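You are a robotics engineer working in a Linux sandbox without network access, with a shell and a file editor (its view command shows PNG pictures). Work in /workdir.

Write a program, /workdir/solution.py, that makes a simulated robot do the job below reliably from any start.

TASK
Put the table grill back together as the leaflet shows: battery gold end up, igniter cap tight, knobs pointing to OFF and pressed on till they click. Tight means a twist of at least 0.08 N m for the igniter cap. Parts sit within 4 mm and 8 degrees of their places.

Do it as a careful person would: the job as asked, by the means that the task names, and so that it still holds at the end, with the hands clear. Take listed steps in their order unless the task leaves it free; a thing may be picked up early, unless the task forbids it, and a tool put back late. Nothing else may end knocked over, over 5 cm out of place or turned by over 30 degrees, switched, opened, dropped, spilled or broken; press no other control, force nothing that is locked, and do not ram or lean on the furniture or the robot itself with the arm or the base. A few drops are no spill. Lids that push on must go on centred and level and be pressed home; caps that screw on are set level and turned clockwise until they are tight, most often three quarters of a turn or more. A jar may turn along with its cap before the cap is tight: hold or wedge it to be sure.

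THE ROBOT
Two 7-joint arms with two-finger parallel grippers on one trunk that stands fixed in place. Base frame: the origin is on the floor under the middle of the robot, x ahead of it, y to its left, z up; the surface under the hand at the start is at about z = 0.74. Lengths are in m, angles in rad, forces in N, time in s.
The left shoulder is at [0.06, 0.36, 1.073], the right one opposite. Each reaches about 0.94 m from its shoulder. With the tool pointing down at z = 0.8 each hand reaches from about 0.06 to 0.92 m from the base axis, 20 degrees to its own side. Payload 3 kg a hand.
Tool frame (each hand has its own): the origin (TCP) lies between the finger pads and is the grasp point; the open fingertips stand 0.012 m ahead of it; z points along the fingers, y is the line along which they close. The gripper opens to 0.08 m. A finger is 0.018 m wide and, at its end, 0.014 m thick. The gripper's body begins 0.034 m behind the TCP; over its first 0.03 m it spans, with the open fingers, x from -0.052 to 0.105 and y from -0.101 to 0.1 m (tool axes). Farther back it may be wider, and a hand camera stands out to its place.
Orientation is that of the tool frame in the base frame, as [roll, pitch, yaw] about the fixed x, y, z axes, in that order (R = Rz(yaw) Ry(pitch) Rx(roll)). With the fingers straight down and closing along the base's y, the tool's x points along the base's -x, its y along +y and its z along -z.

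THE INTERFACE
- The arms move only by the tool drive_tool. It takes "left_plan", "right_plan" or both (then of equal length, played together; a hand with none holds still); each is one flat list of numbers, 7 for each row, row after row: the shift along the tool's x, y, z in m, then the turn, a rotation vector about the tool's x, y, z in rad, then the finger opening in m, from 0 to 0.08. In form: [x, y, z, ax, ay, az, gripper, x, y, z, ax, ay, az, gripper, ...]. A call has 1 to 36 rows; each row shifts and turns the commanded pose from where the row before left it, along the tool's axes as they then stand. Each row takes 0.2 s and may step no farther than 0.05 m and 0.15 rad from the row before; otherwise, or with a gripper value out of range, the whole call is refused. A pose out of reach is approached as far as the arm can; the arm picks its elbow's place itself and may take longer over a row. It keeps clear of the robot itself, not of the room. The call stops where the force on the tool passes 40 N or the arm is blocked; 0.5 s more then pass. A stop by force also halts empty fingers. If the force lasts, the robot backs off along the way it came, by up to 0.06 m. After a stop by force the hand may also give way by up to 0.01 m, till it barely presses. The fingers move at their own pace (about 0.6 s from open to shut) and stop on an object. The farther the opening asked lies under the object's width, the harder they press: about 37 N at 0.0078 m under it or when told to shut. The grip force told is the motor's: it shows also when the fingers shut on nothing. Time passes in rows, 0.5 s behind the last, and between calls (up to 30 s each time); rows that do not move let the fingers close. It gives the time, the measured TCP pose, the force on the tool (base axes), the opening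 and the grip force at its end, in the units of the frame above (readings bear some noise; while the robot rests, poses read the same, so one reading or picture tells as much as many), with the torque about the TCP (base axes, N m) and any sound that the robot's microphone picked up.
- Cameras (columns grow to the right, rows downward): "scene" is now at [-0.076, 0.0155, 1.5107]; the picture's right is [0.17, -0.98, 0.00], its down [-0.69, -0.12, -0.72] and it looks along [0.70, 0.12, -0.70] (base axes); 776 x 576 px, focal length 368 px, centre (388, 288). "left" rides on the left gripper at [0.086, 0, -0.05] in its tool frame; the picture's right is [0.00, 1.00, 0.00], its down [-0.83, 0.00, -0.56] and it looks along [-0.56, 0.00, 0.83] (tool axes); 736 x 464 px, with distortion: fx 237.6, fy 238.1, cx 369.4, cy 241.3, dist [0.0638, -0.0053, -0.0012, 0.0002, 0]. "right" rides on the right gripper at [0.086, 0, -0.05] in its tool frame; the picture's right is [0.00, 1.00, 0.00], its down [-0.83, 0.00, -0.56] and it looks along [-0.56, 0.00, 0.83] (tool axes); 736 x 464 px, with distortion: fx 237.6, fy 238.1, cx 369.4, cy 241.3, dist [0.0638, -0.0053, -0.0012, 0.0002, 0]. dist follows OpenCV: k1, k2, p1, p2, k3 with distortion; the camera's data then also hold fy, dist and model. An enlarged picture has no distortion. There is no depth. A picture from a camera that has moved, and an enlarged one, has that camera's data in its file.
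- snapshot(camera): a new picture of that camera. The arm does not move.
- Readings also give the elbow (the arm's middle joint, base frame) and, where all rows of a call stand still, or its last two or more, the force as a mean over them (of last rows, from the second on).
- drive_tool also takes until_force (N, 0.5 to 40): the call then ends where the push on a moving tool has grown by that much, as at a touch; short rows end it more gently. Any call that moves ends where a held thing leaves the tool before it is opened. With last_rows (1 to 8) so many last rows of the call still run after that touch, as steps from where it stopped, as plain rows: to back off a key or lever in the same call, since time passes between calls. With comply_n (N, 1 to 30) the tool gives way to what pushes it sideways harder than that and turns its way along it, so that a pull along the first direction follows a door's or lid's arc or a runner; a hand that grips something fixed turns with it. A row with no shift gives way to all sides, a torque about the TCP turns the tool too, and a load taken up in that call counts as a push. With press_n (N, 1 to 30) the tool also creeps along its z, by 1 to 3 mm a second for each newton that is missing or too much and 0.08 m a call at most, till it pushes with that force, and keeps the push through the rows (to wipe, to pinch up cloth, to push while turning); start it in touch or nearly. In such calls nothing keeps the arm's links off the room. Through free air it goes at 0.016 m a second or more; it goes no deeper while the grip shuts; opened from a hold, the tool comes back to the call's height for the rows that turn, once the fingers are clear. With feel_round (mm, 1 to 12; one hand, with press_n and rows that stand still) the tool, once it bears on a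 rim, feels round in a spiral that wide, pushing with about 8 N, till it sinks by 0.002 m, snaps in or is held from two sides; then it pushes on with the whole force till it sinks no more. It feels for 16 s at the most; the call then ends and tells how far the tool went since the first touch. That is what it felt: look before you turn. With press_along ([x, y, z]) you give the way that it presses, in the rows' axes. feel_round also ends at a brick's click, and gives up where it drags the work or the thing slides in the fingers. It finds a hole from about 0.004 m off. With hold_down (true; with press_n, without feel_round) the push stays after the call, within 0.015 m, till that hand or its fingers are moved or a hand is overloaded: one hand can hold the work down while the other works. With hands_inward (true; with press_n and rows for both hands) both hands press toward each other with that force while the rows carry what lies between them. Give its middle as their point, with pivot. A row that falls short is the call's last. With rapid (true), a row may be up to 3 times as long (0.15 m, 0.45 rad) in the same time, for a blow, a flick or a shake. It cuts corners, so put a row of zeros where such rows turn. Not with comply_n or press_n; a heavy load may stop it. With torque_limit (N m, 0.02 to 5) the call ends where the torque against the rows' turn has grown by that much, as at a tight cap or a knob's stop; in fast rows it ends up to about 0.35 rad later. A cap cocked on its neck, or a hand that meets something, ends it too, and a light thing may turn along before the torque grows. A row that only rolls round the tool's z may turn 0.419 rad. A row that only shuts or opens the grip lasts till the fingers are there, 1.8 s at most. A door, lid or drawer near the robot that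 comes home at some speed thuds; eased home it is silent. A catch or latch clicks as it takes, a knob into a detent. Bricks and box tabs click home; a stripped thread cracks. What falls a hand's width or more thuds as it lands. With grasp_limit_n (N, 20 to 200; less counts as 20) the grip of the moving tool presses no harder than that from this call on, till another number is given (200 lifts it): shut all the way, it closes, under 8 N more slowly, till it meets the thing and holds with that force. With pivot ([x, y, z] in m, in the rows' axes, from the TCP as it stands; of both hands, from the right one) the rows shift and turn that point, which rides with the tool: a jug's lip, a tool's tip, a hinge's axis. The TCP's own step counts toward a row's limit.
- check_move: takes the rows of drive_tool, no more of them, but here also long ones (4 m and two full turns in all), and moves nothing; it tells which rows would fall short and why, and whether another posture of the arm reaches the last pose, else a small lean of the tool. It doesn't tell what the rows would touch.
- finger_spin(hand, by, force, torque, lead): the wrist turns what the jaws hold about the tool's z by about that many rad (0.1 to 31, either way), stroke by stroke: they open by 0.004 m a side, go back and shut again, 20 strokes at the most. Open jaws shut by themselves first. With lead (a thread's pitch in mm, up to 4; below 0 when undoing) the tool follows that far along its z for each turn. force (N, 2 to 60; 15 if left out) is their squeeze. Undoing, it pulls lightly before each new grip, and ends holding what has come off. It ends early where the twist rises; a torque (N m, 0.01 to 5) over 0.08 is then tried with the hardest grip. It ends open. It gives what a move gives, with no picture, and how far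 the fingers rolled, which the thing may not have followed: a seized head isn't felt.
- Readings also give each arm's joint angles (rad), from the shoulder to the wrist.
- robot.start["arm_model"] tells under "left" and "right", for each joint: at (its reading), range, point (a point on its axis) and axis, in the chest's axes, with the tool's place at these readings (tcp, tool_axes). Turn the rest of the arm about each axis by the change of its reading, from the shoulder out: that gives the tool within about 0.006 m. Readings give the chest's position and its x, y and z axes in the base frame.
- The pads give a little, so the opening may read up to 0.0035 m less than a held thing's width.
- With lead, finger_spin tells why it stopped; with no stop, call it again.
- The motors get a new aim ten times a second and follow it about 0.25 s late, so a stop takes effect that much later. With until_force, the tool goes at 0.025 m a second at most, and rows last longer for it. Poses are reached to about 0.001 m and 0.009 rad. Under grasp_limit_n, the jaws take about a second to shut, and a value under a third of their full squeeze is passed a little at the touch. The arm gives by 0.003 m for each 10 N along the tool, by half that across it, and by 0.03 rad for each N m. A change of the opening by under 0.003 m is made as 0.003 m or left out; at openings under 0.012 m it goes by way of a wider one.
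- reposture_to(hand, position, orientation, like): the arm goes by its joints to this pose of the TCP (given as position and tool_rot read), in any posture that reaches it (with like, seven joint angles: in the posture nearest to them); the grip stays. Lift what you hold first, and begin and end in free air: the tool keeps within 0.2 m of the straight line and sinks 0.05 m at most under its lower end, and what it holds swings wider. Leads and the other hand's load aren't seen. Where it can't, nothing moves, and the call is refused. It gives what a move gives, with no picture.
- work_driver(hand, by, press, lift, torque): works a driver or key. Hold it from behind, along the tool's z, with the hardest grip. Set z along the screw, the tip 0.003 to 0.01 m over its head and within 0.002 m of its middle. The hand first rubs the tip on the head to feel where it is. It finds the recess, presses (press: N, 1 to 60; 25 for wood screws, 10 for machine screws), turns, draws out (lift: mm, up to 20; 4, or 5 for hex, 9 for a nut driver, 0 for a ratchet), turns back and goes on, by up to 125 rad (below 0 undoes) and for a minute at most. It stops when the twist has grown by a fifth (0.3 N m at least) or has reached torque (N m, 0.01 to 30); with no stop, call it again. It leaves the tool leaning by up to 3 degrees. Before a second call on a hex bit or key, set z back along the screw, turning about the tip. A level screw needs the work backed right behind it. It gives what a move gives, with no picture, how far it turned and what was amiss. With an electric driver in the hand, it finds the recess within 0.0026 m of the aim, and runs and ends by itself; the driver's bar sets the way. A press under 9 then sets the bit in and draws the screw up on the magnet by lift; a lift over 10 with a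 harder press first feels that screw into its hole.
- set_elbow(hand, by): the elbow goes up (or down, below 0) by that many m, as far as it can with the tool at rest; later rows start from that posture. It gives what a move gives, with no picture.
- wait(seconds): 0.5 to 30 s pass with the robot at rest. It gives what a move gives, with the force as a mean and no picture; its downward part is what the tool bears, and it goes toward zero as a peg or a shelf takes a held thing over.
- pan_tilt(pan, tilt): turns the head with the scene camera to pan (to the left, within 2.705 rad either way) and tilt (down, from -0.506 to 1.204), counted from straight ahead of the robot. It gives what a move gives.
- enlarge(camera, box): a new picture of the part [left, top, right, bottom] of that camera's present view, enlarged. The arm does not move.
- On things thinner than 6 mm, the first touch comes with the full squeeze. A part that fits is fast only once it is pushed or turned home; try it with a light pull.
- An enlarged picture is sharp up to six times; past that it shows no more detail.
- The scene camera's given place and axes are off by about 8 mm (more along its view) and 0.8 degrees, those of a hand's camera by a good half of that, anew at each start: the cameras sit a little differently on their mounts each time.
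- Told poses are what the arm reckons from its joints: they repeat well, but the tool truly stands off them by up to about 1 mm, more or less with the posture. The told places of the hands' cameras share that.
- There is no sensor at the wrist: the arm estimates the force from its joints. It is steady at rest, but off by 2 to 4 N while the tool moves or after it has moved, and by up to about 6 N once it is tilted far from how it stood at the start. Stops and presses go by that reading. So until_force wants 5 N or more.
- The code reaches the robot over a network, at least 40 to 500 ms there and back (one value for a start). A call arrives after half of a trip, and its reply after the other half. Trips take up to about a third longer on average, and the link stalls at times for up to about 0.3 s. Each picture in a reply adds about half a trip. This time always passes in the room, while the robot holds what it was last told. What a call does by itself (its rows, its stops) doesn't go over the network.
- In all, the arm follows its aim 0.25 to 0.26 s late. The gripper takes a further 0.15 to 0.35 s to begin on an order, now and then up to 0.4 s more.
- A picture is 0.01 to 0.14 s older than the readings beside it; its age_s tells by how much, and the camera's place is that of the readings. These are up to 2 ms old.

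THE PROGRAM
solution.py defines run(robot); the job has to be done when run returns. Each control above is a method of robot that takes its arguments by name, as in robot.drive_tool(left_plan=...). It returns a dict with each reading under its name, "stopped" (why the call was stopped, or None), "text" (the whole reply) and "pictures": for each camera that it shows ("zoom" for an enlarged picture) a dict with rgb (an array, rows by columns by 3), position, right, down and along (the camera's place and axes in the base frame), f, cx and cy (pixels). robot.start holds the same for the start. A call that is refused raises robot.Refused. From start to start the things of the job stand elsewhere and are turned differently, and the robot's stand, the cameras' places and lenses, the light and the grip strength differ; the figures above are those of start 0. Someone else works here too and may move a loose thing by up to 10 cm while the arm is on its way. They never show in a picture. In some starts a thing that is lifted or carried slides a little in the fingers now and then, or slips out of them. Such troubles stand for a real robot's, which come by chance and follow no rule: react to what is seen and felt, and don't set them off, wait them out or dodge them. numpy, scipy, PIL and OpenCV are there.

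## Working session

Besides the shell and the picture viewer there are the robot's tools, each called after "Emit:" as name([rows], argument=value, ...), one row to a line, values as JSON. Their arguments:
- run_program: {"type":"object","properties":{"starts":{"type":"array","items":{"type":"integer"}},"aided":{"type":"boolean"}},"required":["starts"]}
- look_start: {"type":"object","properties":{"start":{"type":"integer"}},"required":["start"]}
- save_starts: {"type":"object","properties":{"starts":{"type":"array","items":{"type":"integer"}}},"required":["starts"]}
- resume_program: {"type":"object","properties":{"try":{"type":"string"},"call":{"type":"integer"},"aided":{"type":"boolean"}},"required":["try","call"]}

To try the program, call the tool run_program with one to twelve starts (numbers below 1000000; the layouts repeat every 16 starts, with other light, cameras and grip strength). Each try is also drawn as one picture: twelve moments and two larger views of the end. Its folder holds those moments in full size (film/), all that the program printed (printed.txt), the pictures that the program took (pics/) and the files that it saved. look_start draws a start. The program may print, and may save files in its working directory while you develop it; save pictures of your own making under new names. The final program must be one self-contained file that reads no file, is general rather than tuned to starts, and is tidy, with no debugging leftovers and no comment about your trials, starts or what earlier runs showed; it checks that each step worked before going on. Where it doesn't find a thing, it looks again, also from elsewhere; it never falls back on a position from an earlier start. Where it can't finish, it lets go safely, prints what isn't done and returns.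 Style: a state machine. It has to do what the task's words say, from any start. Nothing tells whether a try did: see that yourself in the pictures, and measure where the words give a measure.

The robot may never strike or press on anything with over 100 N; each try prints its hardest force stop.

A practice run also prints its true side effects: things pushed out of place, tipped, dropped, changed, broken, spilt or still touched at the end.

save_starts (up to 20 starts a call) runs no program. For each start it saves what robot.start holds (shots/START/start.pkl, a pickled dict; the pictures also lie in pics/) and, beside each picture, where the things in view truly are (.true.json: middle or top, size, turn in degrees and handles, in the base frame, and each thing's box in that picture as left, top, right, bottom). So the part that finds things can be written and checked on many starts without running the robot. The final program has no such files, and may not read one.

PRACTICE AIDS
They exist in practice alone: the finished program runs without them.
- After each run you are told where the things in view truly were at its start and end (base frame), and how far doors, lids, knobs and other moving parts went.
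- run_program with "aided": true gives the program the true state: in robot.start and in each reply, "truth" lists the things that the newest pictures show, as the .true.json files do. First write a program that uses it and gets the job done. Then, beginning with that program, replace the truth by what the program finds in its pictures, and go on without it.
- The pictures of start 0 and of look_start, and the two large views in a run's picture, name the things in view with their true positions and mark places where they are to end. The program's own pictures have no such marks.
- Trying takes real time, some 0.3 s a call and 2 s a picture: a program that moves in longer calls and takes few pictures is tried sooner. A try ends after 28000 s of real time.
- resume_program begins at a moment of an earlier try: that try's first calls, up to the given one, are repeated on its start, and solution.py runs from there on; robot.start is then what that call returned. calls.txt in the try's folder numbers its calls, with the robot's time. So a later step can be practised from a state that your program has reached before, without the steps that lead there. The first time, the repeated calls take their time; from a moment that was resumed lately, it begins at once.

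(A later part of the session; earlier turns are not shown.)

Emit:
run_program(starts=[32,33,34,35,36,37,38,39], aided=true)

```text
start 32: the program ran to its end; ended at 3066 s after 1561 calls; force stops 1, the hardest at 40 N; side effects: none; picture: runs/017_start32/film.png
truly, at the start (base frame, m): table grill middle [0.749, 0.182, 0.788], turned -85.0 degrees; grease cup middle [0.914, -0.156, 0.751], turned -71.0 degrees; burner tube middle [0.611, 0.482, 0.75], turned -87.0 degrees; briquette tray middle [0.814, 0.496, 0.746], turned -74.0 degrees; cooking grate middle [0.627, 0.375, 0.757], turned -95.0 degrees; ceramic briquette middle [0.601, -0.051, 0.752], turned -91.0 degrees; ceramic briquette middle [0.576, 0.077, 0.752], turned -79.0 degrees; ceramic briquette middle [0.738, 0.001, 0.752], turned -84.0 degrees; ceramic briquette middle [0.812, -0.026, 0.752], turned -52.0 degrees; burner tube middle [0.627, 0.536, 0.75], turned -86.0 degrees; briquette tray middle [0.73, 0.622, 0.746], turned -64.0 degrees; cooking grate middle [0.857, 0.379, 0.757], turned -85.0 degrees; ceramic briquette middle [0.671, -0.016, 0.752], turned -91.0 degrees; ceramic briquette middle [0.682, -0.113, 0.752], turned -83.0 degrees; ceramic briquette middle [0.751, -0.09, 0.752], turned -76.0 degrees; ceramic briquette middle [0.809, -0.123, 0.752], turned -91.0 degrees
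truly, at the end (base frame, m): table grill middle [0.749, 0.182, 0.788], turned -85.0 degrees; grease cup middle [0.914, -0.156, 0.751], turned -71.0 degrees; burner tube middle [0.611, 0.482, 0.75], turned -87.0 degrees; briquette tray middle [0.814, 0.496, 0.746], turned -74.0 degrees; cooking grate middle [0.627, 0.375, 0.757], turned -95.0 degrees; ceramic briquette middle [0.735, -0.368, 0.752], turned -46.0 degrees; ceramic briquette middle [0.6, -0.308, 0.752], turned -74.0 degrees; ceramic briquette middle [0.631, -0.228, 0.752], turned -119.0 degrees; ceramic briquette middle [0.855, -0.208, 0.752], turned -45.0 degrees; burner tube middle [0.627, 0.536, 0.75], turned -86.0 degrees; briquette tray middle [0.73, 0.622, 0.746], turned -64.0 degrees; cooking grate middle [0.857, 0.379, 0.757], turned -85.0 degrees; ceramic briquette middle [0.68, 0.035, 0.752], turned 112.0 degrees; ceramic briquette middle [0.642, -0.167, 0.752], turned -139.0 degrees; ceramic briquette middle [0.661, -0.389, 0.752], turned -45.0 degrees; ceramic briquette middle [0.809, -0.123, 0.752], turned -91.0 degrees
grasp: something is in the way beside the battery
grasp: something is in the way beside the battery
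grasp: the battery has not come along
grasp: something is in the way beside the battery
grasp: something is in the way beside the battery
grasp: something is in the way beside the battery
grasp: the battery has not come along
Not fitted: grease cup, burner, burner, tray, tray, briquette, briquette, briquette, briquette, briquette, briquette, briquette, briquette, grate, grate, battery, igniter cap, knob, knob.

start 33: the program ran to its end; ended at 798 s after 400 calls; force stops 0; side effects: none; picture: runs/017_start33/film.png
truly, at the start (base frame, m): table grill middle [0.738, 0.197, 0.788], turned -93.0 degrees; grease cup middle [0.814, -0.166, 0.751], turned -83.0 degrees; burner tube middle [0.598, 0.492, 0.75], turned -87.0 degrees; briquette tray middle [0.828, 0.533, 0.746], turned -78.0 degrees; cooking grate middle [0.61, 0.404, 0.757], turned -81.0 degrees; ceramic briquette middle [0.592, -0.024, 0.752], turned -98.0 degrees; ceramic briquette middle [0.683, -0.018, 0.752], turned -96.0 degrees; ceramic briquette middle [0.749, 0.003, 0.752], turned -81.0 degrees; ceramic briquette middle [0.807, 0.028, 0.752], turned -59.0 degrees; burner tube middle [0.684, 0.605, 0.75], turned -100.0 degrees; briquette tray middle [0.861, 0.638, 0.746], turned -80.0 degrees; cooking grate middle [0.824, 0.416, 0.757], turned -82.0 degrees; ceramic briquette middle [0.599, -0.094, 0.752], turned -65.0 degrees; ceramic briquette middle [0.655, -0.092, 0.752], turned -83.0 degrees; ceramic briquette middle [0.716, -0.08, 0.752], turned -108.0 degrees; ceramic briquette middle [0.85, -0.081, 0.752], turned -66.0 degrees
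truly, at the end (base frame, m): table grill middle [0.738, 0.197, 0.788], turned -93.0 degrees; grease cup middle [0.814, -0.166, 0.751], turned -83.0 degrees; burner tube middle [0.598, 0.491, 0.75], turned -87.0 degrees; briquette tray middle [0.828, 0.533, 0.746], turned -78.0 degrees; cooking grate middle [0.61, 0.404, 0.757], turned -81.0 degrees; ceramic briquette middle [0.592, -0.024, 0.752], turned -98.0 degrees; ceramic briquette middle [0.688, 0.03, 0.752], turned -96.0 degrees; ceramic briquette middle [0.749, 0.003, 0.752], turned -81.0 degrees; ceramic briquette middle [0.807, 0.028, 0.752], turned -59.0 degrees; burner tube middle [0.684, 0.537, 0.75], turned 18.0 degrees; briquette tray middle [0.861, 0.638, 0.746], turned -80.0 degrees; cooking grate middle [0.824, 0.416, 0.757], turned -82.0 degrees; ceramic briquette middle [0.599, -0.094, 0.752], turned -65.0 degrees; ceramic briquette middle [0.56, 0.237, 0.752], turned -90.0 degrees; ceramic briquette middle [0.62, -0.343, 0.752], turned -45.0 degrees; ceramic briquette middle [0.606, 0.058, 0.752], turned -15.0 degrees
approach: the knob is no longer where it was
choose: there is no way to move a grease cup
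choose: there is no way to move a grease cup
choose: there is no way to move a grease cup
choose: there is no way to move a grease cup
choose: there is no way to move a grease cup
choose: there is no way to move a grease cup
choose: there is no way to move a grease cup
choose: there is no way to move a grease cup
choose: there is no way to move a grease cup
Not fitted: grease cup, burner, burner, tray, tray, briquette, briquette, briquette, briquette, briquette, briquette, briquette, briquette, grate, grate, battery, igniter cap, knob, knob.

start 34: the program ran to its end; ended at 850 s after 384 calls; force stops 0; side effects: none; picture: runs/017_start34/film.png
truly, at the start (base frame, m): table grill middle [0.766, 0.048, 0.788], turned -109.0 degrees; grease cup middle [0.854, -0.342, 0.751], turned -87.0 degrees; burner tube middle [0.738, 0.383, 0.75], turned -101.0 degrees; briquette tray middle [0.922, 0.371, 0.746], turned -93.0 degrees; cooking grate middle [0.707, 0.293, 0.757], turned -95.0 degrees; ceramic briquette middle [0.598, -0.117, 0.752], turned -95.0 degrees; ceramic briquette middle [0.699, -0.134, 0.752], turned -101.0 degrees; ceramic briquette middle [0.778, -0.151, 0.752], turned -91.0 degrees; ceramic briquette middle [0.829, -0.161, 0.752], turned -98.0 degrees; burner tube middle [0.739, 0.444, 0.75], turned -92.0 degrees; briquette tray middle [0.814, 0.537, 0.746], turned -66.0 degrees; cooking grate middle [0.93, 0.252, 0.757], turned -92.0 degrees; ceramic briquette middle [0.624, -0.192, 0.752], turned -76.0 degrees; ceramic briquette middle [0.692, -0.223, 0.752], turned -98.0 degrees; ceramic briquette middle [0.762, -0.207, 0.752], turned -94.0 degrees; ceramic briquette middle [0.862, -0.242, 0.752], turned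 -60.0 degrees
truly, at the end (base frame, m): table grill middle [0.766, 0.048, 0.788], turned -109.0 degrees; grease cup middle [0.854, -0.342, 0.751], turned -87.0 degrees; burner tube middle [0.674, 0.398, 0.75], turned -100.0 degrees; briquette tray middle [0.922, 0.371, 0.746], turned -93.0 degrees; cooking grate middle [0.707, 0.293, 0.757], turned -95.0 degrees; ceramic briquette middle [0.573, -0.349, 0.752], turned -135.0 degrees; ceramic briquette middle [0.706, -0.073, 0.759], turned 71.0 degrees; ceramic briquette middle [0.778, -0.151, 0.752], turned -91.0 degrees; ceramic briquette middle [0.829, -0.161, 0.752], turned -98.0 degrees; burner tube middle [0.734, 0.473, 0.75], turned -87.0 degrees; briquette tray middle [0.814, 0.538, 0.746], turned -67.0 degrees; cooking grate middle [0.93, 0.252, 0.757], turned -92.0 degrees; ceramic briquette middle [0.737, -0.35, 0.752], turned -45.0 degrees; ceramic briquette middle [0.767, -0.444, 0.752], turned 16.0 degrees; ceramic briquette middle [0.617, -0.43, 0.752], turned -135.0 degrees; ceramic briquette middle [0.862, -0.242, 0.752], turned -60.0 degrees
grasp: something is in the way beside the battery
approach: the knob is no longer where it was
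choose: there is no way to move a grease cup
choose: there is no way to move a grease cup
choose: there is no way to move a grease cup
choose: there is no way to move a grease cup
choose: there is no way to move a grease cup
choose: there is no way to move a grease cup
choose: there is no way to move a grease cup
choose: there is no way to move a grease cup
Not fitted: grease cup, burner, burner, tray, tray, briquette, briquette, briquette, briquette, briquette, briquette, briquette, briquette, grate, grate, battery, igniter cap, knob, knob.

start 35: the program ran to its end; ended at 933 s after 418 calls; force stops 0; side effects: none; picture: runs/017_start35/film.png
truly, at the start (base frame, m): table grill middle [0.743, 0.15, 0.788], turned -82.0 degrees; grease cup middle [0.897, -0.217, 0.751], turned -91.0 degrees; burner tube middle [0.645, 0.463, 0.75], turned -87.0 degrees; briquette tray middle [0.822, 0.48, 0.746], turned -86.0 degrees; cooking grate middle [0.635, 0.369, 0.757], turned -92.0 degrees; ceramic briquette middle [0.593, -0.034, 0.752], turned -98.0 degrees; ceramic briquette middle [0.693, -0.041, 0.752], turned -82.0 degrees; ceramic briquette middle [0.752, -0.033, 0.752], turned -60.0 degrees; ceramic briquette middle [0.825, -0.022, 0.752], turned -100.0 degrees; burner tube middle [0.619, 0.518, 0.75], turned -89.0 degrees; briquette tray middle [0.715, 0.609, 0.746], turned -60.0 degrees; cooking grate middle [0.869, 0.372, 0.757], turned -88.0 degrees; ceramic briquette middle [0.623, -0.141, 0.752], turned -98.0 degrees; ceramic briquette middle [0.685, -0.142, 0.752], turned -95.0 degrees; ceramic briquette middle [0.748, -0.101, 0.752], turned -92.0 degrees; ceramic briquette middle [0.829, -0.105, 0.752], turned -96.0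 degrees
truly, at the end (base frame, m): table grill middle [0.743, 0.15, 0.788], turned -82.0 degrees; grease cup middle [0.897, -0.217, 0.751], turned -91.0 degrees; burner tube middle [0.643, 0.45, 0.75], turned -173.0 degrees; briquette tray middle [0.822, 0.48, 0.746], turned -86.0 degrees; cooking grate middle [0.635, 0.369, 0.757], turned -92.0 degrees; ceramic briquette middle [0.593, -0.034, 0.752], turned -98.0 degrees; ceramic briquette middle [0.693, -0.041, 0.752], turned -82.0 degrees; ceramic briquette middle [0.753, -0.023, 0.752], turned -64.0 degrees; ceramic briquette middle [0.825, -0.022, 0.752], turned -100.0 degrees; burner tube middle [0.619, 0.518, 0.75], turned -89.0 degrees; briquette tray middle [0.715, 0.609, 0.746], turned -60.0 degrees; cooking grate middle [0.869, 0.372, 0.757], turned -88.0 degrees; ceramic briquette middle [0.772, -0.121, 0.752], turned 165.0 degrees; ceramic briquette middle [0.578, 0.058, 0.752], turned -75.0 degrees; ceramic briquette middle [0.729, -0.083, 0.752], turned -150.0 degrees; ceramic briquette middle [0.829, -0.105, 0.752], turned -96.0 degrees
approach: the igniter cap is no longer where it was
choose: there is no way to move a grease cup
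choose: there is no way to move a grease cup
choose: there is no way to move a grease cup
choose: there is no way to move a grease cup
choose: there is no way to move a grease cup
Not fitted: grease cup, burner, burner, tray, tray, briquette, briquette, briquette, briquette, briquette, briquette, briquette, briquette, grate, grate, battery, igniter cap, knob, knob.

start 36: the program ran to its end; ended at 950 s after 362 calls; force stops 0; side effects: none; picture: runs/017_start36/film.png
truly, at the start (base frame, m): table grill middle [0.746, 0.041, 0.788], turned -101.0 degrees; grease cup middle [0.758, -0.332, 0.751], turned -105.0 degrees; burner tube middle [0.688, 0.355, 0.75], turned -84.0 degrees; briquette tray middle [0.927, 0.349, 0.746], turned -102.0 degrees; cooking grate middle [0.676, 0.252, 0.757], turned -97.0 degrees; ceramic briquette middle [0.606, -0.119, 0.752], turned -111.0 degrees; ceramic briquette middle [0.677, -0.134, 0.752], turned -83.0 degrees; ceramic briquette middle [0.742, -0.143, 0.752], turned -98.0 degrees; ceramic briquette middle [0.807, -0.171, 0.752], turned -94.0 degrees; burner tube middle [0.712, 0.424, 0.75], turned -95.0 degrees; briquette tray middle [0.818, 0.495, 0.746], turned -120.0 degrees; cooking grate middle [0.914, 0.232, 0.757], turned -92.0 degrees; ceramic briquette middle [0.6, -0.183, 0.752], turned -112.0 degrees; ceramic briquette middle [0.66, -0.214, 0.752], turned -83.0 degrees; ceramic briquette middle [0.72, -0.213, 0.752], turned -100.0 degrees; ceramic briquette middle [0.828, -0.259, 0.752], turned -115.0 degrees
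truly, at the end (base frame, m): table grill middle [0.746, 0.041, 0.788], turned -101.0 degrees; grease cup middle [0.759, -0.332, 0.751], turned -105.0 degrees; burner tube middle [0.688, 0.315, 0.75], turned 171.0 degrees; briquette tray middle [0.927, 0.349, 0.746], turned -102.0 degrees; cooking grate middle [0.676, 0.252, 0.757], turned -97.0 degrees; ceramic briquette middle [0.606, -0.119, 0.752], turned -111.0 degrees; ceramic briquette middle [0.676, -0.298, 0.752], turned -90.0 degrees; ceramic briquette middle [0.742, -0.143, 0.752], turned -98.0 degrees; ceramic briquette middle [0.807, -0.171, 0.752], turned -94.0 degrees; burner tube middle [0.712, 0.424, 0.75], turned -95.0 degrees; briquette tray middle [0.818, 0.495, 0.746], turned -120.0 degrees; cooking grate middle [0.914, 0.232, 0.757], turned -92.0 degrees; ceramic briquette middle [0.6, -0.183, 0.752], turned -112.0 degrees; ceramic briquette middle [0.614, -0.377, 0.752], turned 150.0 degrees; ceramic briquette middle [0.72, -0.474, 0.752], turned -60.0 degrees; ceramic briquette middle [0.828, -0.259, 0.752], turned -115.0 degrees
approach: the briquette is no longer where it was
Not fitted: grease cup, burner, burner, tray, tray, briquette, briquette, briquette, briquette, briquette, briquette, briquette, briquette, grate, grate, battery, igniter cap, knob, knob.

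start 37: the program ran to its end; ended at 1461 s after 684 calls; force stops 0; side effects: none; picture: runs/017_start37/film.png
truly, at the start (base frame, m): table grill middle [0.713, 0.092, 0.788], turned -92.0 degrees; grease cup middle [0.837, -0.268, 0.751], turned -84.0 degrees; burner tube middle [0.684, 0.41, 0.75], turned -79.0 degrees; briquette tray middle [0.913, 0.429, 0.746], turned -97.0 degrees; cooking grate middle [0.667, 0.305, 0.757], turned -98.0 degrees; ceramic briquette middle [0.633, -0.063, 0.752], turned -93.0 degrees; ceramic briquette middle [0.696, -0.068, 0.752], turned -83.0 degrees; ceramic briquette middle [0.751, -0.098, 0.752], turned -97.0 degrees; ceramic briquette middle [0.827, -0.073, 0.752], turned -63.0 degrees; burner tube middle [0.739, 0.483, 0.75], turned -100.0 degrees; briquette tray middle [0.793, 0.564, 0.746], turned -106.0 degrees; cooking grate middle [0.887, 0.315, 0.757], turned -97.0 degrees; ceramic briquette middle [0.613, -0.172, 0.752], turned -71.0 degrees; ceramic briquette middle [0.686, -0.149, 0.752], turned -104.0 degrees; ceramic briquette middle [0.745, -0.166, 0.752], turned -91.0 degrees; ceramic briquette middle [0.827, -0.173, 0.752], turned -103.0 degrees
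truly, at the end (base frame, m): table grill middle [0.713, 0.092, 0.788], turned -92.0 degrees; grease cup middle [0.662, -0.444, 0.751], turned 45.0 degrees; burner tube middle [0.673, 0.436, 0.75], turned -75.0 degrees; briquette tray middle [0.913, 0.429, 0.746], turned -97.0 degrees; cooking grate middle [0.667, 0.305, 0.757], turned -98.0 degrees; ceramic briquette middle [0.662, 0.577, 0.752], turned -30.0 degrees; ceramic briquette middle [0.587, -0.444, 0.752], turned -120.0 degrees; ceramic briquette middle [0.752, -0.445, 0.752], turned -134.0 degrees; ceramic briquette middle [0.827, -0.073, 0.752], turned -63.0 degrees; burner tube middle [0.739, 0.483, 0.75], turned -100.0 degrees; briquette tray middle [0.793, 0.564, 0.746], turned -106.0 degrees; cooking grate middle [0.887, 0.315, 0.757], turned -97.0 degrees; ceramic briquette middle [0.602, 0.497, 0.752], turned -31.0 degrees; ceramic briquette middle [0.751, 0.397, 0.752], turned 15.0 degrees; ceramic briquette middle [0.601, -0.384, 0.752], turned -135.0 degrees; ceramic briquette middle [0.827, -0.444, 0.752], turned -44.0 degrees
choose: there is no way to move a grease cup
choose: there is no way to move a grease cup
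choose: there is no way to move a grease cup
choose: there is no way to move a grease cup
choose: there is no way to move a grease cup
approach: the battery is no longer where it was
grasp: the briquette has not come along
approach: the battery is no longer where it was
choose: there is no way to move a grease cup
choose: there is no way to move a grease cup
Not fitted: grease cup, burner, burner, tray, tray, briquette, briquette, briquette, briquette, briquette, briquette, briquette, briquette, grate, grate, battery, igniter cap, knob, knob.

start 38: the program ran to its end; ended at 627 s after 296 calls; force stops 0; side effects: none; picture: runs/017_start38/film.png
truly, at the start (base frame, m): table grill middle [0.787, -0.01, 0.788], turned -90.0 degrees; grease cup middle [0.867, -0.298, 0.751], turned -77.0 degrees; burner tube middle [0.709, 0.356, 0.75], turned -94.0 degrees; briquette tray middle [0.907, 0.348, 0.746], turned -90.0 degrees; cooking grate middle [0.701, 0.213, 0.757], turned -96.0 degrees; ceramic briquette middle [0.659, -0.174, 0.752], turned -95.0 degrees; ceramic briquette middle [0.618, -0.088, 0.752], turned -85.0 degrees; ceramic briquette middle [0.779, -0.174, 0.752], turned -80.0 degrees; ceramic briquette middle [0.897, -0.191, 0.752], turned -56.0 degrees; burner tube middle [0.719, 0.408, 0.75], turned -89.0 degrees; briquette tray middle [0.803, 0.475, 0.746], turned -104.0 degrees; cooking grate middle [0.911, 0.233, 0.757], turned -92.0 degrees; ceramic briquette middle [0.609, -0.258, 0.752], turned -84.0 degrees; ceramic briquette middle [0.676, -0.238, 0.752], turned -98.0 degrees; ceramic briquette middle [0.835, -0.196, 0.752], turned -90.0 degrees; ceramic briquette middle [0.761, -0.254, 0.752], turned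 -102.0 degrees
truly, at the end (base frame, m): table grill middle [0.787, -0.01, 0.788], turned -90.0 degrees; grease cup middle [0.866, -0.294, 0.751], turned -73.0 degrees; burner tube middle [0.704, 0.358, 0.75], turned -13.0 degrees; briquette tray middle [0.907, 0.348, 0.746], turned -90.0 degrees; cooking grate middle [0.699, 0.213, 0.757], turned -96.0 degrees; ceramic briquette middle [0.606, -0.152, 0.752], turned -95.0 degrees; ceramic briquette middle [0.618, -0.088, 0.752], turned -85.0 degrees; ceramic briquette middle [0.779, -0.174, 0.752], turned -80.0 degrees; ceramic briquette middle [0.897, -0.191, 0.752], turned -56.0 degrees; burner tube middle [0.719, 0.408, 0.75], turned -89.0 degrees; briquette tray middle [0.803, 0.475, 0.746], turned -104.0 degrees; cooking grate middle [0.911, 0.233, 0.757], turned -92.0 degrees; ceramic briquette middle [0.608, -0.255, 0.752], turned -82.0 degrees; ceramic briquette middle [0.694, -0.241, 0.752], turned -98.0 degrees; ceramic briquette middle [0.835, -0.196, 0.752], turned -90.0 degrees; ceramic briquette middle [0.648, -0.415, 0.752], turned 166.0 degrees
carry: the battery has not arrived
Not fitted: grease cup, burner, burner, tray, tray, briquette, briquette, briquette, briquette, briquette, briquette, briquette, briquette, grate, grate, battery, igniter cap, knob, knob.

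start 39: the program ran to its end; ended at 594 s after 284 calls; force stops 0; side effects: none; picture: runs/017_start39/film.png
truly, at the start (base frame, m): table grill middle [0.709, 0.08, 0.788], turned -86.0 degrees; grease cup middle [0.805, -0.286, 0.751], turned -99.0 degrees; burner tube middle [0.671, 0.412, 0.75], turned -85.0 degrees; briquette tray middle [0.855, 0.411, 0.746], turned -91.0 degrees; cooking grate middle [0.656, 0.302, 0.757], turned -94.0 degrees; ceramic briquette middle [0.617, -0.102, 0.752], turned -77.0 degrees; ceramic briquette middle [0.675, -0.116, 0.752], turned -85.0 degrees; ceramic briquette middle [0.758, -0.091, 0.752], turned -97.0 degrees; ceramic briquette middle [0.849, -0.127, 0.752], turned -102.0 degrees; burner tube middle [0.685, 0.505, 0.75], turned -61.0 degrees; briquette tray middle [0.912, 0.518, 0.746], turned -97.0 degrees; cooking grate middle [0.856, 0.3, 0.757], turned -93.0 degrees; ceramic briquette middle [0.606, -0.164, 0.752], turned -80.0 degrees; ceramic briquette middle [0.682, -0.197, 0.752], turned -73.0 degrees; ceramic briquette middle [0.757, -0.156, 0.752], turned -86.0 degrees; ceramic briquette middle [0.846, -0.208, 0.752], turned -76.0 degrees
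truly, at the end (base frame, m): 
approach: the briquette is no longer where it was
approach: the briquette is no longer where it was
approach: the briquette is no longer where it was
approach: the briquette is no longer where it was
approach: the briquette is no longer where it was
approach: the briquette is no longer where it was
approach: the briquette is no longer where it was
approach: the briquette is no longer where it was
approach: the briquette is no longer where it was
approach: the briquette is no longer where it was
Not fitted: grease cup, burner, burner, tray, tray, briquette, briquette, briquette, briquette, briquette, briquette, briquette, briquette, grate, grate, battery, igniter cap, knob, knob.
```

```bash
cd /workdir; ls; wc -l src/*.py; ls dev; ls runs | tail -30
```

```text
data
dev
pics
runs
shots
solution.py
src
start0
  222 src/10_geometry.py
  103 src/20_shapes.py
  158 src/25_kinds.py
  204 src/30_vision.py
  176 src/35_finder.py
  412 src/40_planner.py
  161 src/50_robot.py
  529 src/60_job.py
 1965 total
build.py
e1.py
e2.py
e3.py
e4.py
e5.py
e6.py
ed.py
explib.py
grill.json
he0.npy
hl.npy
hooks.py
hr.npy
lg.py
lib.py
m_grill.py
m_knob.py
m_new.py
m_pad.py
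m_parts.py
m_right.py
meas.py
mont.py
rl.py
sf.py
shapefit.py
t3.py
t_cal.py
t_col.py
t_cup.py
t_err.py
t_find.py
t_geo.py
t_hard.py
t_no.py
t_plan.py
t_post.py
t_re.py
t_stat.py
t_sur.py
t_truth.py
t_tum.py
x_chaos.py
x_roll.py
013_start3
013_start5
013_start6
013_start8
013_start9
014_start17
014_start18
014_start19
014_start21
014_start22
014_start24
014_start25
014_start26
014_start28
014_start29
014_start30
014_start31
015_start34
015_start36
015_start37
015_start39
016_start34
017_start32
017_start33
017_start34
017_start35
017_start36
017_start37
017_start38
017_start39
```

```bash
cd /workdir; cat src/60_job.py
```

```text
# ---------------------------------------------------------------- what is known of the table

WORKTOP = [[x, y, z] for x, z in ((0.5, TABLE_Z), (1.15, 1.05)) for y in (-0.6, 0.85)]
UNITS = np.array([0.5 * MM] * 3 + [0.002] * 3)


class Bench:
    """The grill, its seats, and all things as they were last seen."""

    def __init__(self):
        self.grill, self.seats = Thing(GRILL, np.eye(4)), leaflet_seats()
        self.things, self.outline = [self.grill], None
        self.lost = []  # things that were not where they should have been

    def fitted(self):
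        return [self.grill] + [seat.thing for seat in self.seats if seat.thing]

    def loose(self):
        return [thing for thing in self.things if thing not in self.fitted()]

    def strays(self):
        """Loose parts that lie in or on the grill."""
        return [thing for thing in self.loose()
                if not on_table(thing) and np.abs((inv(self.grill.pose) @ thing.pose)[:2, 3]).max() < 0.125]

    def missing(self):
        kinds = [GRILL, LEAFLET, HOLDER] + [seat.kind for seat in self.seats]
        for thing in self.things:
            kinds.remove(thing.kind.part)
        return kinds

    def goal(self, seat, near=None):
        """A seat's pose; of those that are as good, the one nearest to a given pose."""
        pose = (seat.within.thing if seat.within else self.grill).pose @ seat.pose
        return pose if near is None else min(seat.kind.likes(pose), key=lambda like: apart(like, near)[1])

    def forget(self, thing):
        self.things, self.lost = without(self.things, thing), [thing] + self.lost

    def haunts(self):
        """Where to look for the missing parts: where such parts were lost, then all over the table."""
        last = [thing.pose[:2, 3] for thing in self.lost if thing.kind.part in self.missing()][:2]
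        grid = [place for place in itertools.product((0.6, 0.77, 0.94), np.arange(-0.7, 1, 0.18))
                if within(self.outline, place) > -0.02 and math.dist(place, self.grill.pose[:2, 3]) > 0.08]
        grid.sort(key=lambda place: math.dist(place, last[0]) if last else 0)
        return [np.array([*place, TABLE_Z]) for place in last + grid]

    def candidates(self, kind):
        """Groups of loose things of which one has to be moved next, the most pressing group first."""
        parts = [thing for thing in self.loose() if thing.kind.part is kind]
        tumbled_ones = [[thing] for lying in TUMBLED for thing in parts if thing.kind is lying]
        return list(filter(None, [self.strays()[:1]] if self.strays() else
                           [[thing for thing in parts if thing.kind is kind], *tumbled_ones]))

    def match(self, views, thing, spans, slack=np.zeros(6), pivot=None, guess=None):
        guess = thing.pose if guess is None else guess
        return fit(views, thing.kind.shape, guess, spans, slack, bodies(without(self.things, thing)), pivot)

    def follow(self, view, thing, shift, turn, least=0.6, anchor=False):
        """Finds a thing that can only have slid and turned on what it rests on. Returns whether it was found.

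        An anchor tells where the hand truly is: a part tells its height, the grill all of its place.
        """
        turn *= thing.kind.turns <= 4
        askew = 0.1 * (thing in self.loose() and propped(thing))
        pose, support = self.match([view], thing, [shift, shift, 0.003 * anchor, 0, 0, turn],
                                   [0, 0, MM + 0.05 * askew, askew, askew, 0])
        if support < least or hole_vote(view, thing.kind, pose, bodies(without(self.things, thing))) < -0.6:
            return False
        error = (thing.pose - pose)[:3, 3] * (1 if anchor and thing is self.grill else np.array([0, 0, not askew]))
        if anchor:
            view.hand.correct(view, error)
        change = shifted(pose, *error) @ inv(thing.pose)
        for rider in self.fitted() if thing is self.grill else [thing]:
            rider.pose = change @ rider.pose
        return True

    def refresh(self, view, things):
        """Corrects the poses of those of the things that a close view shows."""
        for thing in things:
            if thing.kind is not LEAFLET and view.inside(view.project(corners_of(thing))).all():
                self.follow(view, thing, 0.009, 0.08)

    def anchor(self, view):
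        """Finds the grill in a hand's view. Returns whether it is still about where it was."""
        return any(self.follow(view, self.grill, shift, 3 * shift, least, anchor=True)
                   for shift, least in ((0.004, 0.62), (0.012, 0.5)))

    def locate(self, views, thing, near):
        """Finds a part that lies in the grill near a pose, perhaps askew. Returns the share of its edges found."""
        turns, slack = thing.kind.turns <= 4, [0, 0, 0, 0.04, 0.04, 0]
        fits = [self.match(views, thing, [0.004, 0.004, MM, 0, 0, 0.1 * turns], np.multiply(slack, 0.3), guess=near)]
        for shift, tilt, turn in ((0.008, 0, 0.15), (0.012, 0.3, 0.3)):
            if likeliest(fits)[1] < 0.85:
                fits.append(self.match(views, thing, [shift] * 3 + [tilt, tilt, turn * turns], slack, guess=near))
        thing.pose, support = likeliest(fits)
        return support

    def is_home(self, thing, seat):
        goal, shape = self.goal(seat, thing.pose), thing.kind.shape
        aside = np.linalg.norm((apply(thing.pose, shape.middle) - apply(goal, shape.middle))[:2])
        proud = np.abs(corners_of(thing) - apply(goal, shape.corners))[:, 2].max()
        turned = apart(thing.pose, goal)[1] if thing.kind.turns <= 4 else tilt_of(thing.pose)
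        LOG.append(f"aside {aside / MM:.1f} proud {proud / MM:.1f} turned {turned / DEG:.1f}")  #DEV
        return aside < 3.2 * MM and proud < 2.5 * MM and turned < 6 * DEG


def align_mount(hand, grill, pads, sightings):
    """Finds the camera's mount and the grill's pose that explain how the pads and the grill were seen."""
    def poses(values):
        return nudge(values[:6]), grill.pose @ frame(values[6:9], values[9])

    def misses(values):
        (mount, pose), lift = poses(values), frame([0, 0, 0.07])
        return np.concatenate([twist_of(inv(pose @ lift) @ told @ mount @ seen @ lift) / UNITS
                               for told, seen in sightings] + [(pads[0] @ mount @ pads[1])[:3, 3] / (0.2 * MM)])

    guess = np.r_[twist_of(hand.camera.mount), np.zeros(4)]
    hand.camera.mount, grill.pose = poses(least_squares(misses, guess, loss="soft_l1").x)


# ---------------------------------------------------------------- the job

CAP_TORQUE = 0.2  # N m; tight is 0.08


class Assembly:
    """A state machine: each state does one step, checks it, and returns the next state or raises Trouble."""

    def __init__(self, robot):
        self.link, self.bench = Link(robot), Bench()
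        self.scene = Camera(self.link, "scene")
        self.hands = {name: Hand(self.link, name) for name in SIDES}
        self.uncalibrated = [*self.hands.values(), self.scene]
        self.hand = self.hands["left"]  # the one at work
        self.move = self.thing = self.seat = None
        self.held = None  # the pose of the part in the tool's axes
        self.views = []  # of the part since it was let go
        self.unreviewed = []  # seats filled in the present step of the leaflet
        self.haunts = []  # where a search has still to look
        self.stale = False  # whether the table has to be surveyed again
        self.patience, self.moves_left, self.bumps = 25, 90, 0

    def run(self):
        state = self.find_grill
        while state and self.patience > -4:
            try:
                state = state()
            except Trouble as trouble:
                print(f"{state.__name__}: {trouble}")
                state, self.patience = self.recover, self.patience - 1
        undone = [seat.kind.name for seat in self.bench.seats if not seat.thing]
        print(f"Not fitted: {', '.join(undone)}." if undone else "The grill is put together.")

    # ---- states that find the things

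    def find_grill(self):
        self.park(*self.hands.values())
        chart = Chart(self.scene.look(WORKTOP), 1)
        found = spot(chart, [GRILL], [], chart.table_outline(), (0.02, 0.015, 0.02))
        if not found:
            raise Trouble("the grill is not in sight")
        self.bench.grill.pose = found[0].pose
        return self.calibrate_hand

    def calibrate_hand(self):
        """Finds how a hand's camera is mounted, from its pads and from several views of the grill."""
        hand, grill, pads, sightings = self.uncalibrated[0], self.bench.grill, None, []
        if hand is self.scene:
            return self.calibrate_scene
        side, place = SIDES[hand.name], grill.pose[:3, 3] + [-0.07, 0, 0.18]
        line = (place - shoulder(hand.name)) * [1, 1, 0]
        place -= unit(line) * max(np.linalg.norm(line) - 0.76, 0)
        for heading, lean in ((0.7, 0), (-0.2, 0.35), (-1.3, 0)):
            self.go(hand, tool_pose(place, side * heading, lean=lean), 0.02)
            if not pads:
                shape, tool = hand.body
                view = hand.look(apply(tool, shape.points), 0.02)
                seen, support = fit([view], shape, tool, [0.018] * 3 + [0] * 3, [0] * 3 + [0.015] * 3, pivot=tool)
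                if support < 0.6:
                    continue
                pads = inv(tool) @ view.told, inv(view.pose) @ seen
                hand.camera.mount = inv(pads[1] @ pads[0])
            view, seen = hand.look(corners_of(grill), 0.02), grill.pose
            for reach in (0.012 if sightings else 0.05, 0.004):
                seen, support = fit([view], GRILL_SHAPE, seen, [reach, reach, 0.008, 0, 0, 0.06],
                                    [0, 0, 0, 0.03, 0.03, 0])
            if support > 0.6:
                sightings.append((view.told, inv(view.pose) @ seen))
                align_mount(hand, grill, pads, sightings)
        if len(sightings) < 2:
            raise Trouble(f"the {hand.name} camera does not show the fingers and the grill")
        self.uncalibrated.remove(hand)
        return self.calibrate_hand

    def calibrate_scene(self):
        self.park(*self.hands.values())
        view = self.scene.look(corners_of(self.bench.grill), 0.04)
        seen, support = fit([view], GRILL_SHAPE, self.bench.grill.pose, [0.045, 0.045, 0.04, 0, 0, 0.05],
                            [0, 0, 0, 0.02, 0.02, 0])
        if support < 0.65:
            raise Trouble("the scene camera does not show the grill where the hands saw it")
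        self.scene.mount = inv(view.told) @ self.bench.grill.pose @ inv(seen) @ view.pose
        self.uncalibrated.remove(self.scene)
        return self.survey

    def survey(self):
        """Finds all things on the table anew, with the arms out of the way."""
        bench, self.stale = self.bench, False
        self.park(*self.hands.values())
        if not bench.follow(self.scene.look(corners_of(bench.grill), 0.1), bench.grill, 0.11, 0.3):
            raise Trouble("the grill is not in sight")
        chart = Chart(self.scene.look(WORKTOP), 1)
        bench.outline = chart.table_outline()
        bench.things = bench.fitted() + [thing for thing in bench.loose() if thing.kind.then or propped(thing)]
        bench.things += spot(chart, [LEAFLET], bench.things, bench.outline, (0.02, 0.02, 0))
        low, high = bench.outline[:, 1].min() + 0.2, bench.outline[:, 1].max() - 0.2
        for y in np.linspace(low, high, math.ceil((high - low) / 0.28) + 1):
            view = self.scene.look([[0.5, y, TABLE_Z], [1.02, y, TABLE_Z + 0.04],
                                    [0.75, y - 0.24, TABLE_Z], [0.75, y + 0.24, TABLE_Z]])
            bench.things += spot(Chart(view), bench.missing(), bench.things, bench.outline)
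        self.haunts = bench.haunts()
        return self.search

    def search(self):
        """Looks from close by for parts that are still missing, whichever way up they lie."""
        bench, wanted = self.bench, [kind for kind in self.bench.missing() if kind.grips]
        if not wanted or not self.haunts:
            self.patience -= 4 * bool(wanted)
            return self.choose
        point = self.haunts.pop(0)
        if self.look_down_on(point):
            view = self.hand.look([point], 0.13)
            bench.refresh(view, bench.loose())
            bench.things += spot(Chart(view), wanted, bench.things, bench.outline, (0.008, 0.008, 0.002))
        return self.search

    # ---- states that move a part

    def choose(self):
        bench = self.bench
        empty = [seat for seat in bench.seats if not seat.thing]
        kind = empty[0].kind if empty else None
        self.moves_left, self.bumps = self.moves_left - 1, 0
        if self.moves_left < 0 or self.patience <= 0:
            return self.finish
        if any(seat.kind is not kind for seat in self.unreviewed):
            return self.review
        if not empty:
            return self.finish
        if self.stale:
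            return self.survey
        if not bench.candidates(kind):
            raise Trouble(f"no {kind.name} is in sight")
        for loose in bench.candidates(kind):
            goals = {seat: bench.goal(seat) for seat in empty if seat.kind is kind is loose[0].kind}
            if move := next_move(bench.things, loose, bench.outline, goals):
                self.move, self.hand, self.thing, self.seat = move, self.hands[move.hand], move.thing, move.place.seat
                self.thing.pose = move.pick.pose
                return self.approach
        raise Trouble(f"there is no way to move a {kind.name}")

    def approach(self):
        """Goes over the part and looks where exactly it and its neighbours lie."""
        bench, hand, thing, move = self.bench, self.hand, self.thing, self.move
        self.go(hand, shifted(thing.pose @ move.grip.pose, z=0.065), move.grip.opening)
        view = hand.look(corners_of(thing), 0.05)
        if not bench.follow(view, thing, 0.016, 0.1, 0.6 if on_table(thing) else 0.4, anchor=True):
            bench.forget(thing)
            raise Trouble(f"the {thing.kind.name} is no longer where it was")
        bench.refresh(view, without(bench.loose(), thing))
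        cost, rise = rate(Relief(without(bench.things, thing)), hand.name, move.grip, thing.pose[None],
                          move.grip.opening, spare_depth(thing))
        move.pick = Stand(cost[0], thing.pose, rise[0])
        if np.isinf(move.pick.cost):
            return self.choose
        return self.grasp if move.grip.width else self.slide

    def slide(self):
        """Draws the part along the table under the shut fingertips."""
        hand, thing, move = self.hand, self.thing, self.move
        if not hand.sink(thing.pose @ move.grip.pose, 3 * MM):
            raise Trouble(f"something is in the way over the {thing.kind.name}")
        hand.sink(thing.pose @ move.grip.pose, 3 * MM, -2 * MM)
        hand.press(8)
        start = hand.pose
        hand.move(shifted(start, *(move.place.pose - thing.pose)[:2, 3]), step=0.008, **hand.pressing(8))
        thing.pose = shifted(thing.pose, *(hand.pose - start)[:2, 3])
        hand.lift(0.065)
        return self.check_spot

    def grasp(self):
        hand, thing, grip = self.hand, self.thing, self.move.grip
        tool = shifted(thing.pose @ grip.pose, z=self.move.pick.rise)
        if not hand.sink(tool, 0.02, 0):
            raise Trouble(f"something is in the way beside the {thing.kind.name}")
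        hand.set_jaws(0, grasp_limit_n=20 if thing.kind is CUP else 200)
        least = 0 if grip in thing.kind.makeshifts else grip.width - 4.5 * MM
        if not hand.holds or not least < hand.width < grip.width + 2.5 * MM:
            hand.set_jaws(grip.opening)
            raise Trouble(f"the {thing.kind.name} is not between the fingers")
        self.held = inv(tool) @ thing.pose
        if not hand.lift(0.04, 0.01):
            raise Trouble(f"the {thing.kind.name} has not come along")
        return self.carry

    def carry(self):
        """Takes the part over its place and looks how it sits in the fingers."""
        bench, hand, thing, place = self.bench, self.hand, self.thing, self.move.place
        relief, tool = Relief(without(bench.things, thing)), place.pose @ inv(self.held)
        rise = max(relief.hand_rise(hand.name, tool[None], hand.width)[0, 3] + 0.005, thing.kind.entry + 0.025,
                   relief.rise(thing.kind.shape.surface(6 * MM), place.pose[None])[0, 3] + 0.012)
        if not hand.travel(shifted(tool, z=rise), relief, load=(thing.kind.shape, self.held)) or not hand.holds:
            raise Trouble(f"the {thing.kind.name} has not arrived")
        thing.pose = hand.pose @ self.held
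        if self.move.grip in thing.kind.makeshifts:
            return self.lay_down
        view = hand.look(corners_of(thing), 0.02)
        for shift, turn, least in ((0.008, 0.15, 0.72), (0.018, 0.6, 0.6)):
            pose, support = bench.match([view], thing, [shift, 0, shift, 0.03, turn, 0], [0, MM, 0, 0, 0, 0.02],
                                        hand.pose)
            if support >= least:
                thing.pose, self.held = pose, inv(hand.pose) @ pose
                return self.aim if place.seat else self.rake if place.raked else self.lay_down
        if place.seat or place.raked:
            raise Trouble(f"the {thing.kind.name} has slipped in the fingers")
        return self.lay_down

    def rake(self):
        """Dips the grate in behind a part that the fingers cannot get at, draws it out, and takes the grate back."""
        hand, stroke = self.hand, self.move.place
        self.move, self.stale = replace(self.move, place=self.move.pick), True
        if not hand.sink(stroke.pose @ inv(self.held), 0.02, 0):
            raise Trouble(f"something is in the way behind the {stroke.raked.kind.name}")
        start = hand.pose
        hand.move(shifted(start, *stroke.pull), step=5 * MM, until_force=10)
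        stroke.raked.pose = shifted(stroke.raked.pose, *(hand.pose - start)[:2, 3])
        hand.move(shifted(hand.pose, *-6 * MM * unit(stroke.pull)))
        return self.carry

    def lay_down(self):
        """Lays the part on the table, from where it will be taken another way."""
        hand, thing, move = self.hand, self.thing, self.move
        tool = move.place.pose @ inv(self.held)
        hand.sink(tool, 0.02, 0.5 * MM)
        if hand.holds and hand.pose[2, 3] > tool[2, 3] + 11 * MM and self.bumped():
            raise Trouble(f"something is in the way under the {thing.kind.name}")
        self.let_go(move.grip.opening)
        if move.place.turned:
            thing.kind, thing.pose = move.place.turned.kind, move.place.turned.pose
        return self.check_spot

    def aim(self):
        """Looks where exactly the seat is, and whether the hand has room there as it holds the part now."""
        bench, hand, thing, move, seat = self.bench, self.hand, self.thing, self.move, self.seat
        view = hand.look([move.place.pose[:3, 3]], 0.13)
        if not bench.anchor(view):
            raise Trouble("the grill is no longer where it was")
        if seat.within:
            bench.follow(view, seat.within.thing, 0.002, 0.01)
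        goal, grip = bench.goal(seat, thing.pose), replace(move.grip, pose=inv(self.held))
        cost, rise = rate(Relief(without(bench.things, thing)), hand.name, grip, goal[None], release_opening(grip),
                          thing.kind.drop)
        distance, angle = apart(grip.pose, move.grip.pose)
        if np.isinf(cost[0]) and (distance > 3 * MM or angle > 0.04):
            raise Trouble(f"the {thing.kind.name} cannot be put in as it is held now")
        move.place = Stand(cost[0], goal, rise[0] if np.isfinite(cost[0]) else move.place.rise, seat)
        return {CAP: self.set_cap_on, KNOB: self.press_knob_on}.get(thing.kind, self.put_in)

    def put_in(self):
        hand, place = self.hand, self.move.place
        tool, rise = place.pose @ inv(self.held), place.rise + 0.5 * MM
        hand.sink(tool, max(self.thing.kind.entry, rise) + 0.008, rise)
        if hand.holds and hand.pose[2, 3] > tool[2, 3] + rise + 2.5 * MM:
            if self.bumped():
                return self.carry
            hand.press(8, feel_round=3)
        self.let_go(release_opening(self.move.grip))
        return self.check_seat

    def press_knob_on(self):
        hand, tool = self.hand, self.move.place.pose @ inv(self.held)
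        hand.sink(tool, 0.02, 0.012)
        clicked = hand.press(8)
        if not clicked and hand.pose[2, 3] > tool[2, 3] + 5 * MM:
            clicked = hand.press(12, feel_round=3)
        clicked = clicked or hand.press(18) or hand.press(30)
        if clicked or not hand.move(shifted(hand.pose, z=0.04), step=0.003, until_force=8):
            self.let_go(release_opening(self.move.grip))
            return self.check_seat
        if self.bumped():
            return self.carry
        raise Trouble("the knob does not click")

    def set_cap_on(self):
        hand, tool = self.hand, self.move.place.pose @ inv(self.held)
        hand.sink(tool, 0.028, 0.013)
        hand.press(6)
        if not hand.holds:
            raise Trouble("the cap has slipped out of the fingers")
        if hand.pose[2, 3] > tool[2, 3] + 9 * MM:
            if self.bumped():
                return self.carry
            raise Trouble("the cap does not go onto its neck")
        hand.set_jaws(release_opening(self.move.grip))
        self.held, self.thing.pose, self.views = None, self.move.place.pose, []
        return self.screw_cap_down

    def screw_cap_down(self):
        """Turns the cap in strokes that keep the fingers off the firebox, until it resists twice running."""
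        hand, stalls = self.hand, 0
        start = tool_pose(self.thing.pose[:3, 3] + [0, 0, 0.028], yaw_of(self.bench.grill.pose) + 0.7)
        for _ in range(30):
            hand.move(start)
            reply = self.link.call("finger_spin", hand=hand.name, by=1.6, force=30, torque=CAP_TORQUE, lead=2)
            stalls = stalls + 1 if "twist" in (reply["stopped"] or "") else 0
            if stalls == 2:
                hand.move(start)
                hand.lift(0.06)
                return self.check_seat
        raise Trouble("the cap does not get tight")

    # ---- states that check

    def check_spot(self):
        """Looks how the part has come to lie on the table."""
        bench, thing = self.bench, self.thing
        view = self.hand.look(corners_of(thing), 0.04)
        if not bench.follow(view, thing, 0.008, 0.1, 0.8) and not bench.follow(view, thing, 0.025, 0.9):
            bench.forget(thing)
            raise Trouble(f"the {thing.kind.name} is not where it was let go")
        return self.choose

    def check_seat(self):
        """Looks how the part lies in its seat; in doubt, from more sides. Only then does it count as fitted."""
        bench, thing, seat = self.bench, self.thing, self.seat
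        goal = bench.goal(seat, thing.pose)
        view = self.hand.look(apply(goal, thing.kind.shape.corners), 0.06)
        bench.anchor(view)
        self.views.append(view)
        support = bench.locate(self.views, thing, goal)
        if bench.is_home(thing, seat) and support > (0.45 if self.views[1:] else 0.7):
            seat.thing = thing
            self.unreviewed.append(seat)
            return self.choose
        if len(self.views) < 3:
            return self.change_view
        if support < 0.45:
            bench.forget(thing)
            raise Trouble(f"the {thing.kind.name} is not where it was let go")
        print(f"The {thing.kind.name} is not in its seat yet.")
        return self.choose

    def change_view(self):
        self.look_down_on(apply(self.thing.pose, self.thing.kind.shape.middle), self.views)
        return self.check_seat

    def review(self):
        """Before the next step of the leaflet, looks whether the parts of this one have stayed in their seats."""
        bench, seats, self.unreviewed = self.bench, self.unreviewed[:-1], []
        if seats:
            points = np.vstack([corners_of(seat.thing) for seat in seats])
            self.look_down_on(points.mean(0))
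            view = self.hand.look(points, 0.06)
            bench.anchor(view)
        while seats:
            seat = seats.pop()
            thing, seat.thing = seat.thing, None
            if bench.locate([view], thing, thing.pose) < 0.5 or not bench.is_home(thing, seat):
                self.thing, self.seat, self.views, self.unreviewed = thing, seat, [view], seats
                return self.change_view
            seat.thing = thing
        return self.choose

    # ---- states that get out of trouble, and the end

    def recover(self):
        """Has a part that is still held laid down on the table; then everything is looked at again."""
        bench, hand, thing, move = self.bench, self.hand, self.thing, self.move
        self.link.call("wait", seconds=1)
        self.stale = True
        if self.held is not None and hand.holds:
            hold = {(hand.name, move.grip): move.pick} if thing.kind is not BATTERY else None
            relay = relay_move(Relief(without(bench.things, thing)), bench.outline, thing, hold, hold,
                               [] if move.place.seat else [move.place.pose])[0]
            self.move = relay or replace(move, place=move.pick)
            return self.carry
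        if self.held is not None:
            bench.forget(thing)
            self.held = None
        return self.finish if self.patience <= 0 else self.find_grill if self.uncalibrated else self.survey

    def finish(self):
        self.park(*self.hands.values())

    # ---- helpers

    def bumped(self):
        """Counts a touch that came too early. Returns whether to try once more."""
        self.bumps += 1
        return self.bumps < 3

    def let_go(self, opening):
        self.hand.set_jaws(opening)
        self.held, self.thing.pose, self.views = None, self.move.place.pose, []
        self.hand.lift(0.065)

    def look_down_on(self, point, earlier=()):
        """Brings a hand's camera over a point, on another side than in the earlier views. Returns whether it can."""
        found = vantage(Relief(self.bench.things), point, [view.pose[:3, 3] for view in earlier], self.hand.name)
        if found:
            self.hand = self.hands[found[0]]
            self.go(self.hand, found[1])
        return bool(found)

    def go(self, hand, target, opening=None):
        self.park(*(other for other in self.hands.values() if other is not hand or hand.twisted))
        if not hand.travel(target, Relief(self.bench.things), opening):
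            raise Trouble(f"the {hand.name} hand has not got where it should")

    def park(self, *hands):
        for hand in hands:
            hand.park(Relief(self.bench.things))


def run(robot):
    Assembly(robot).run()
```

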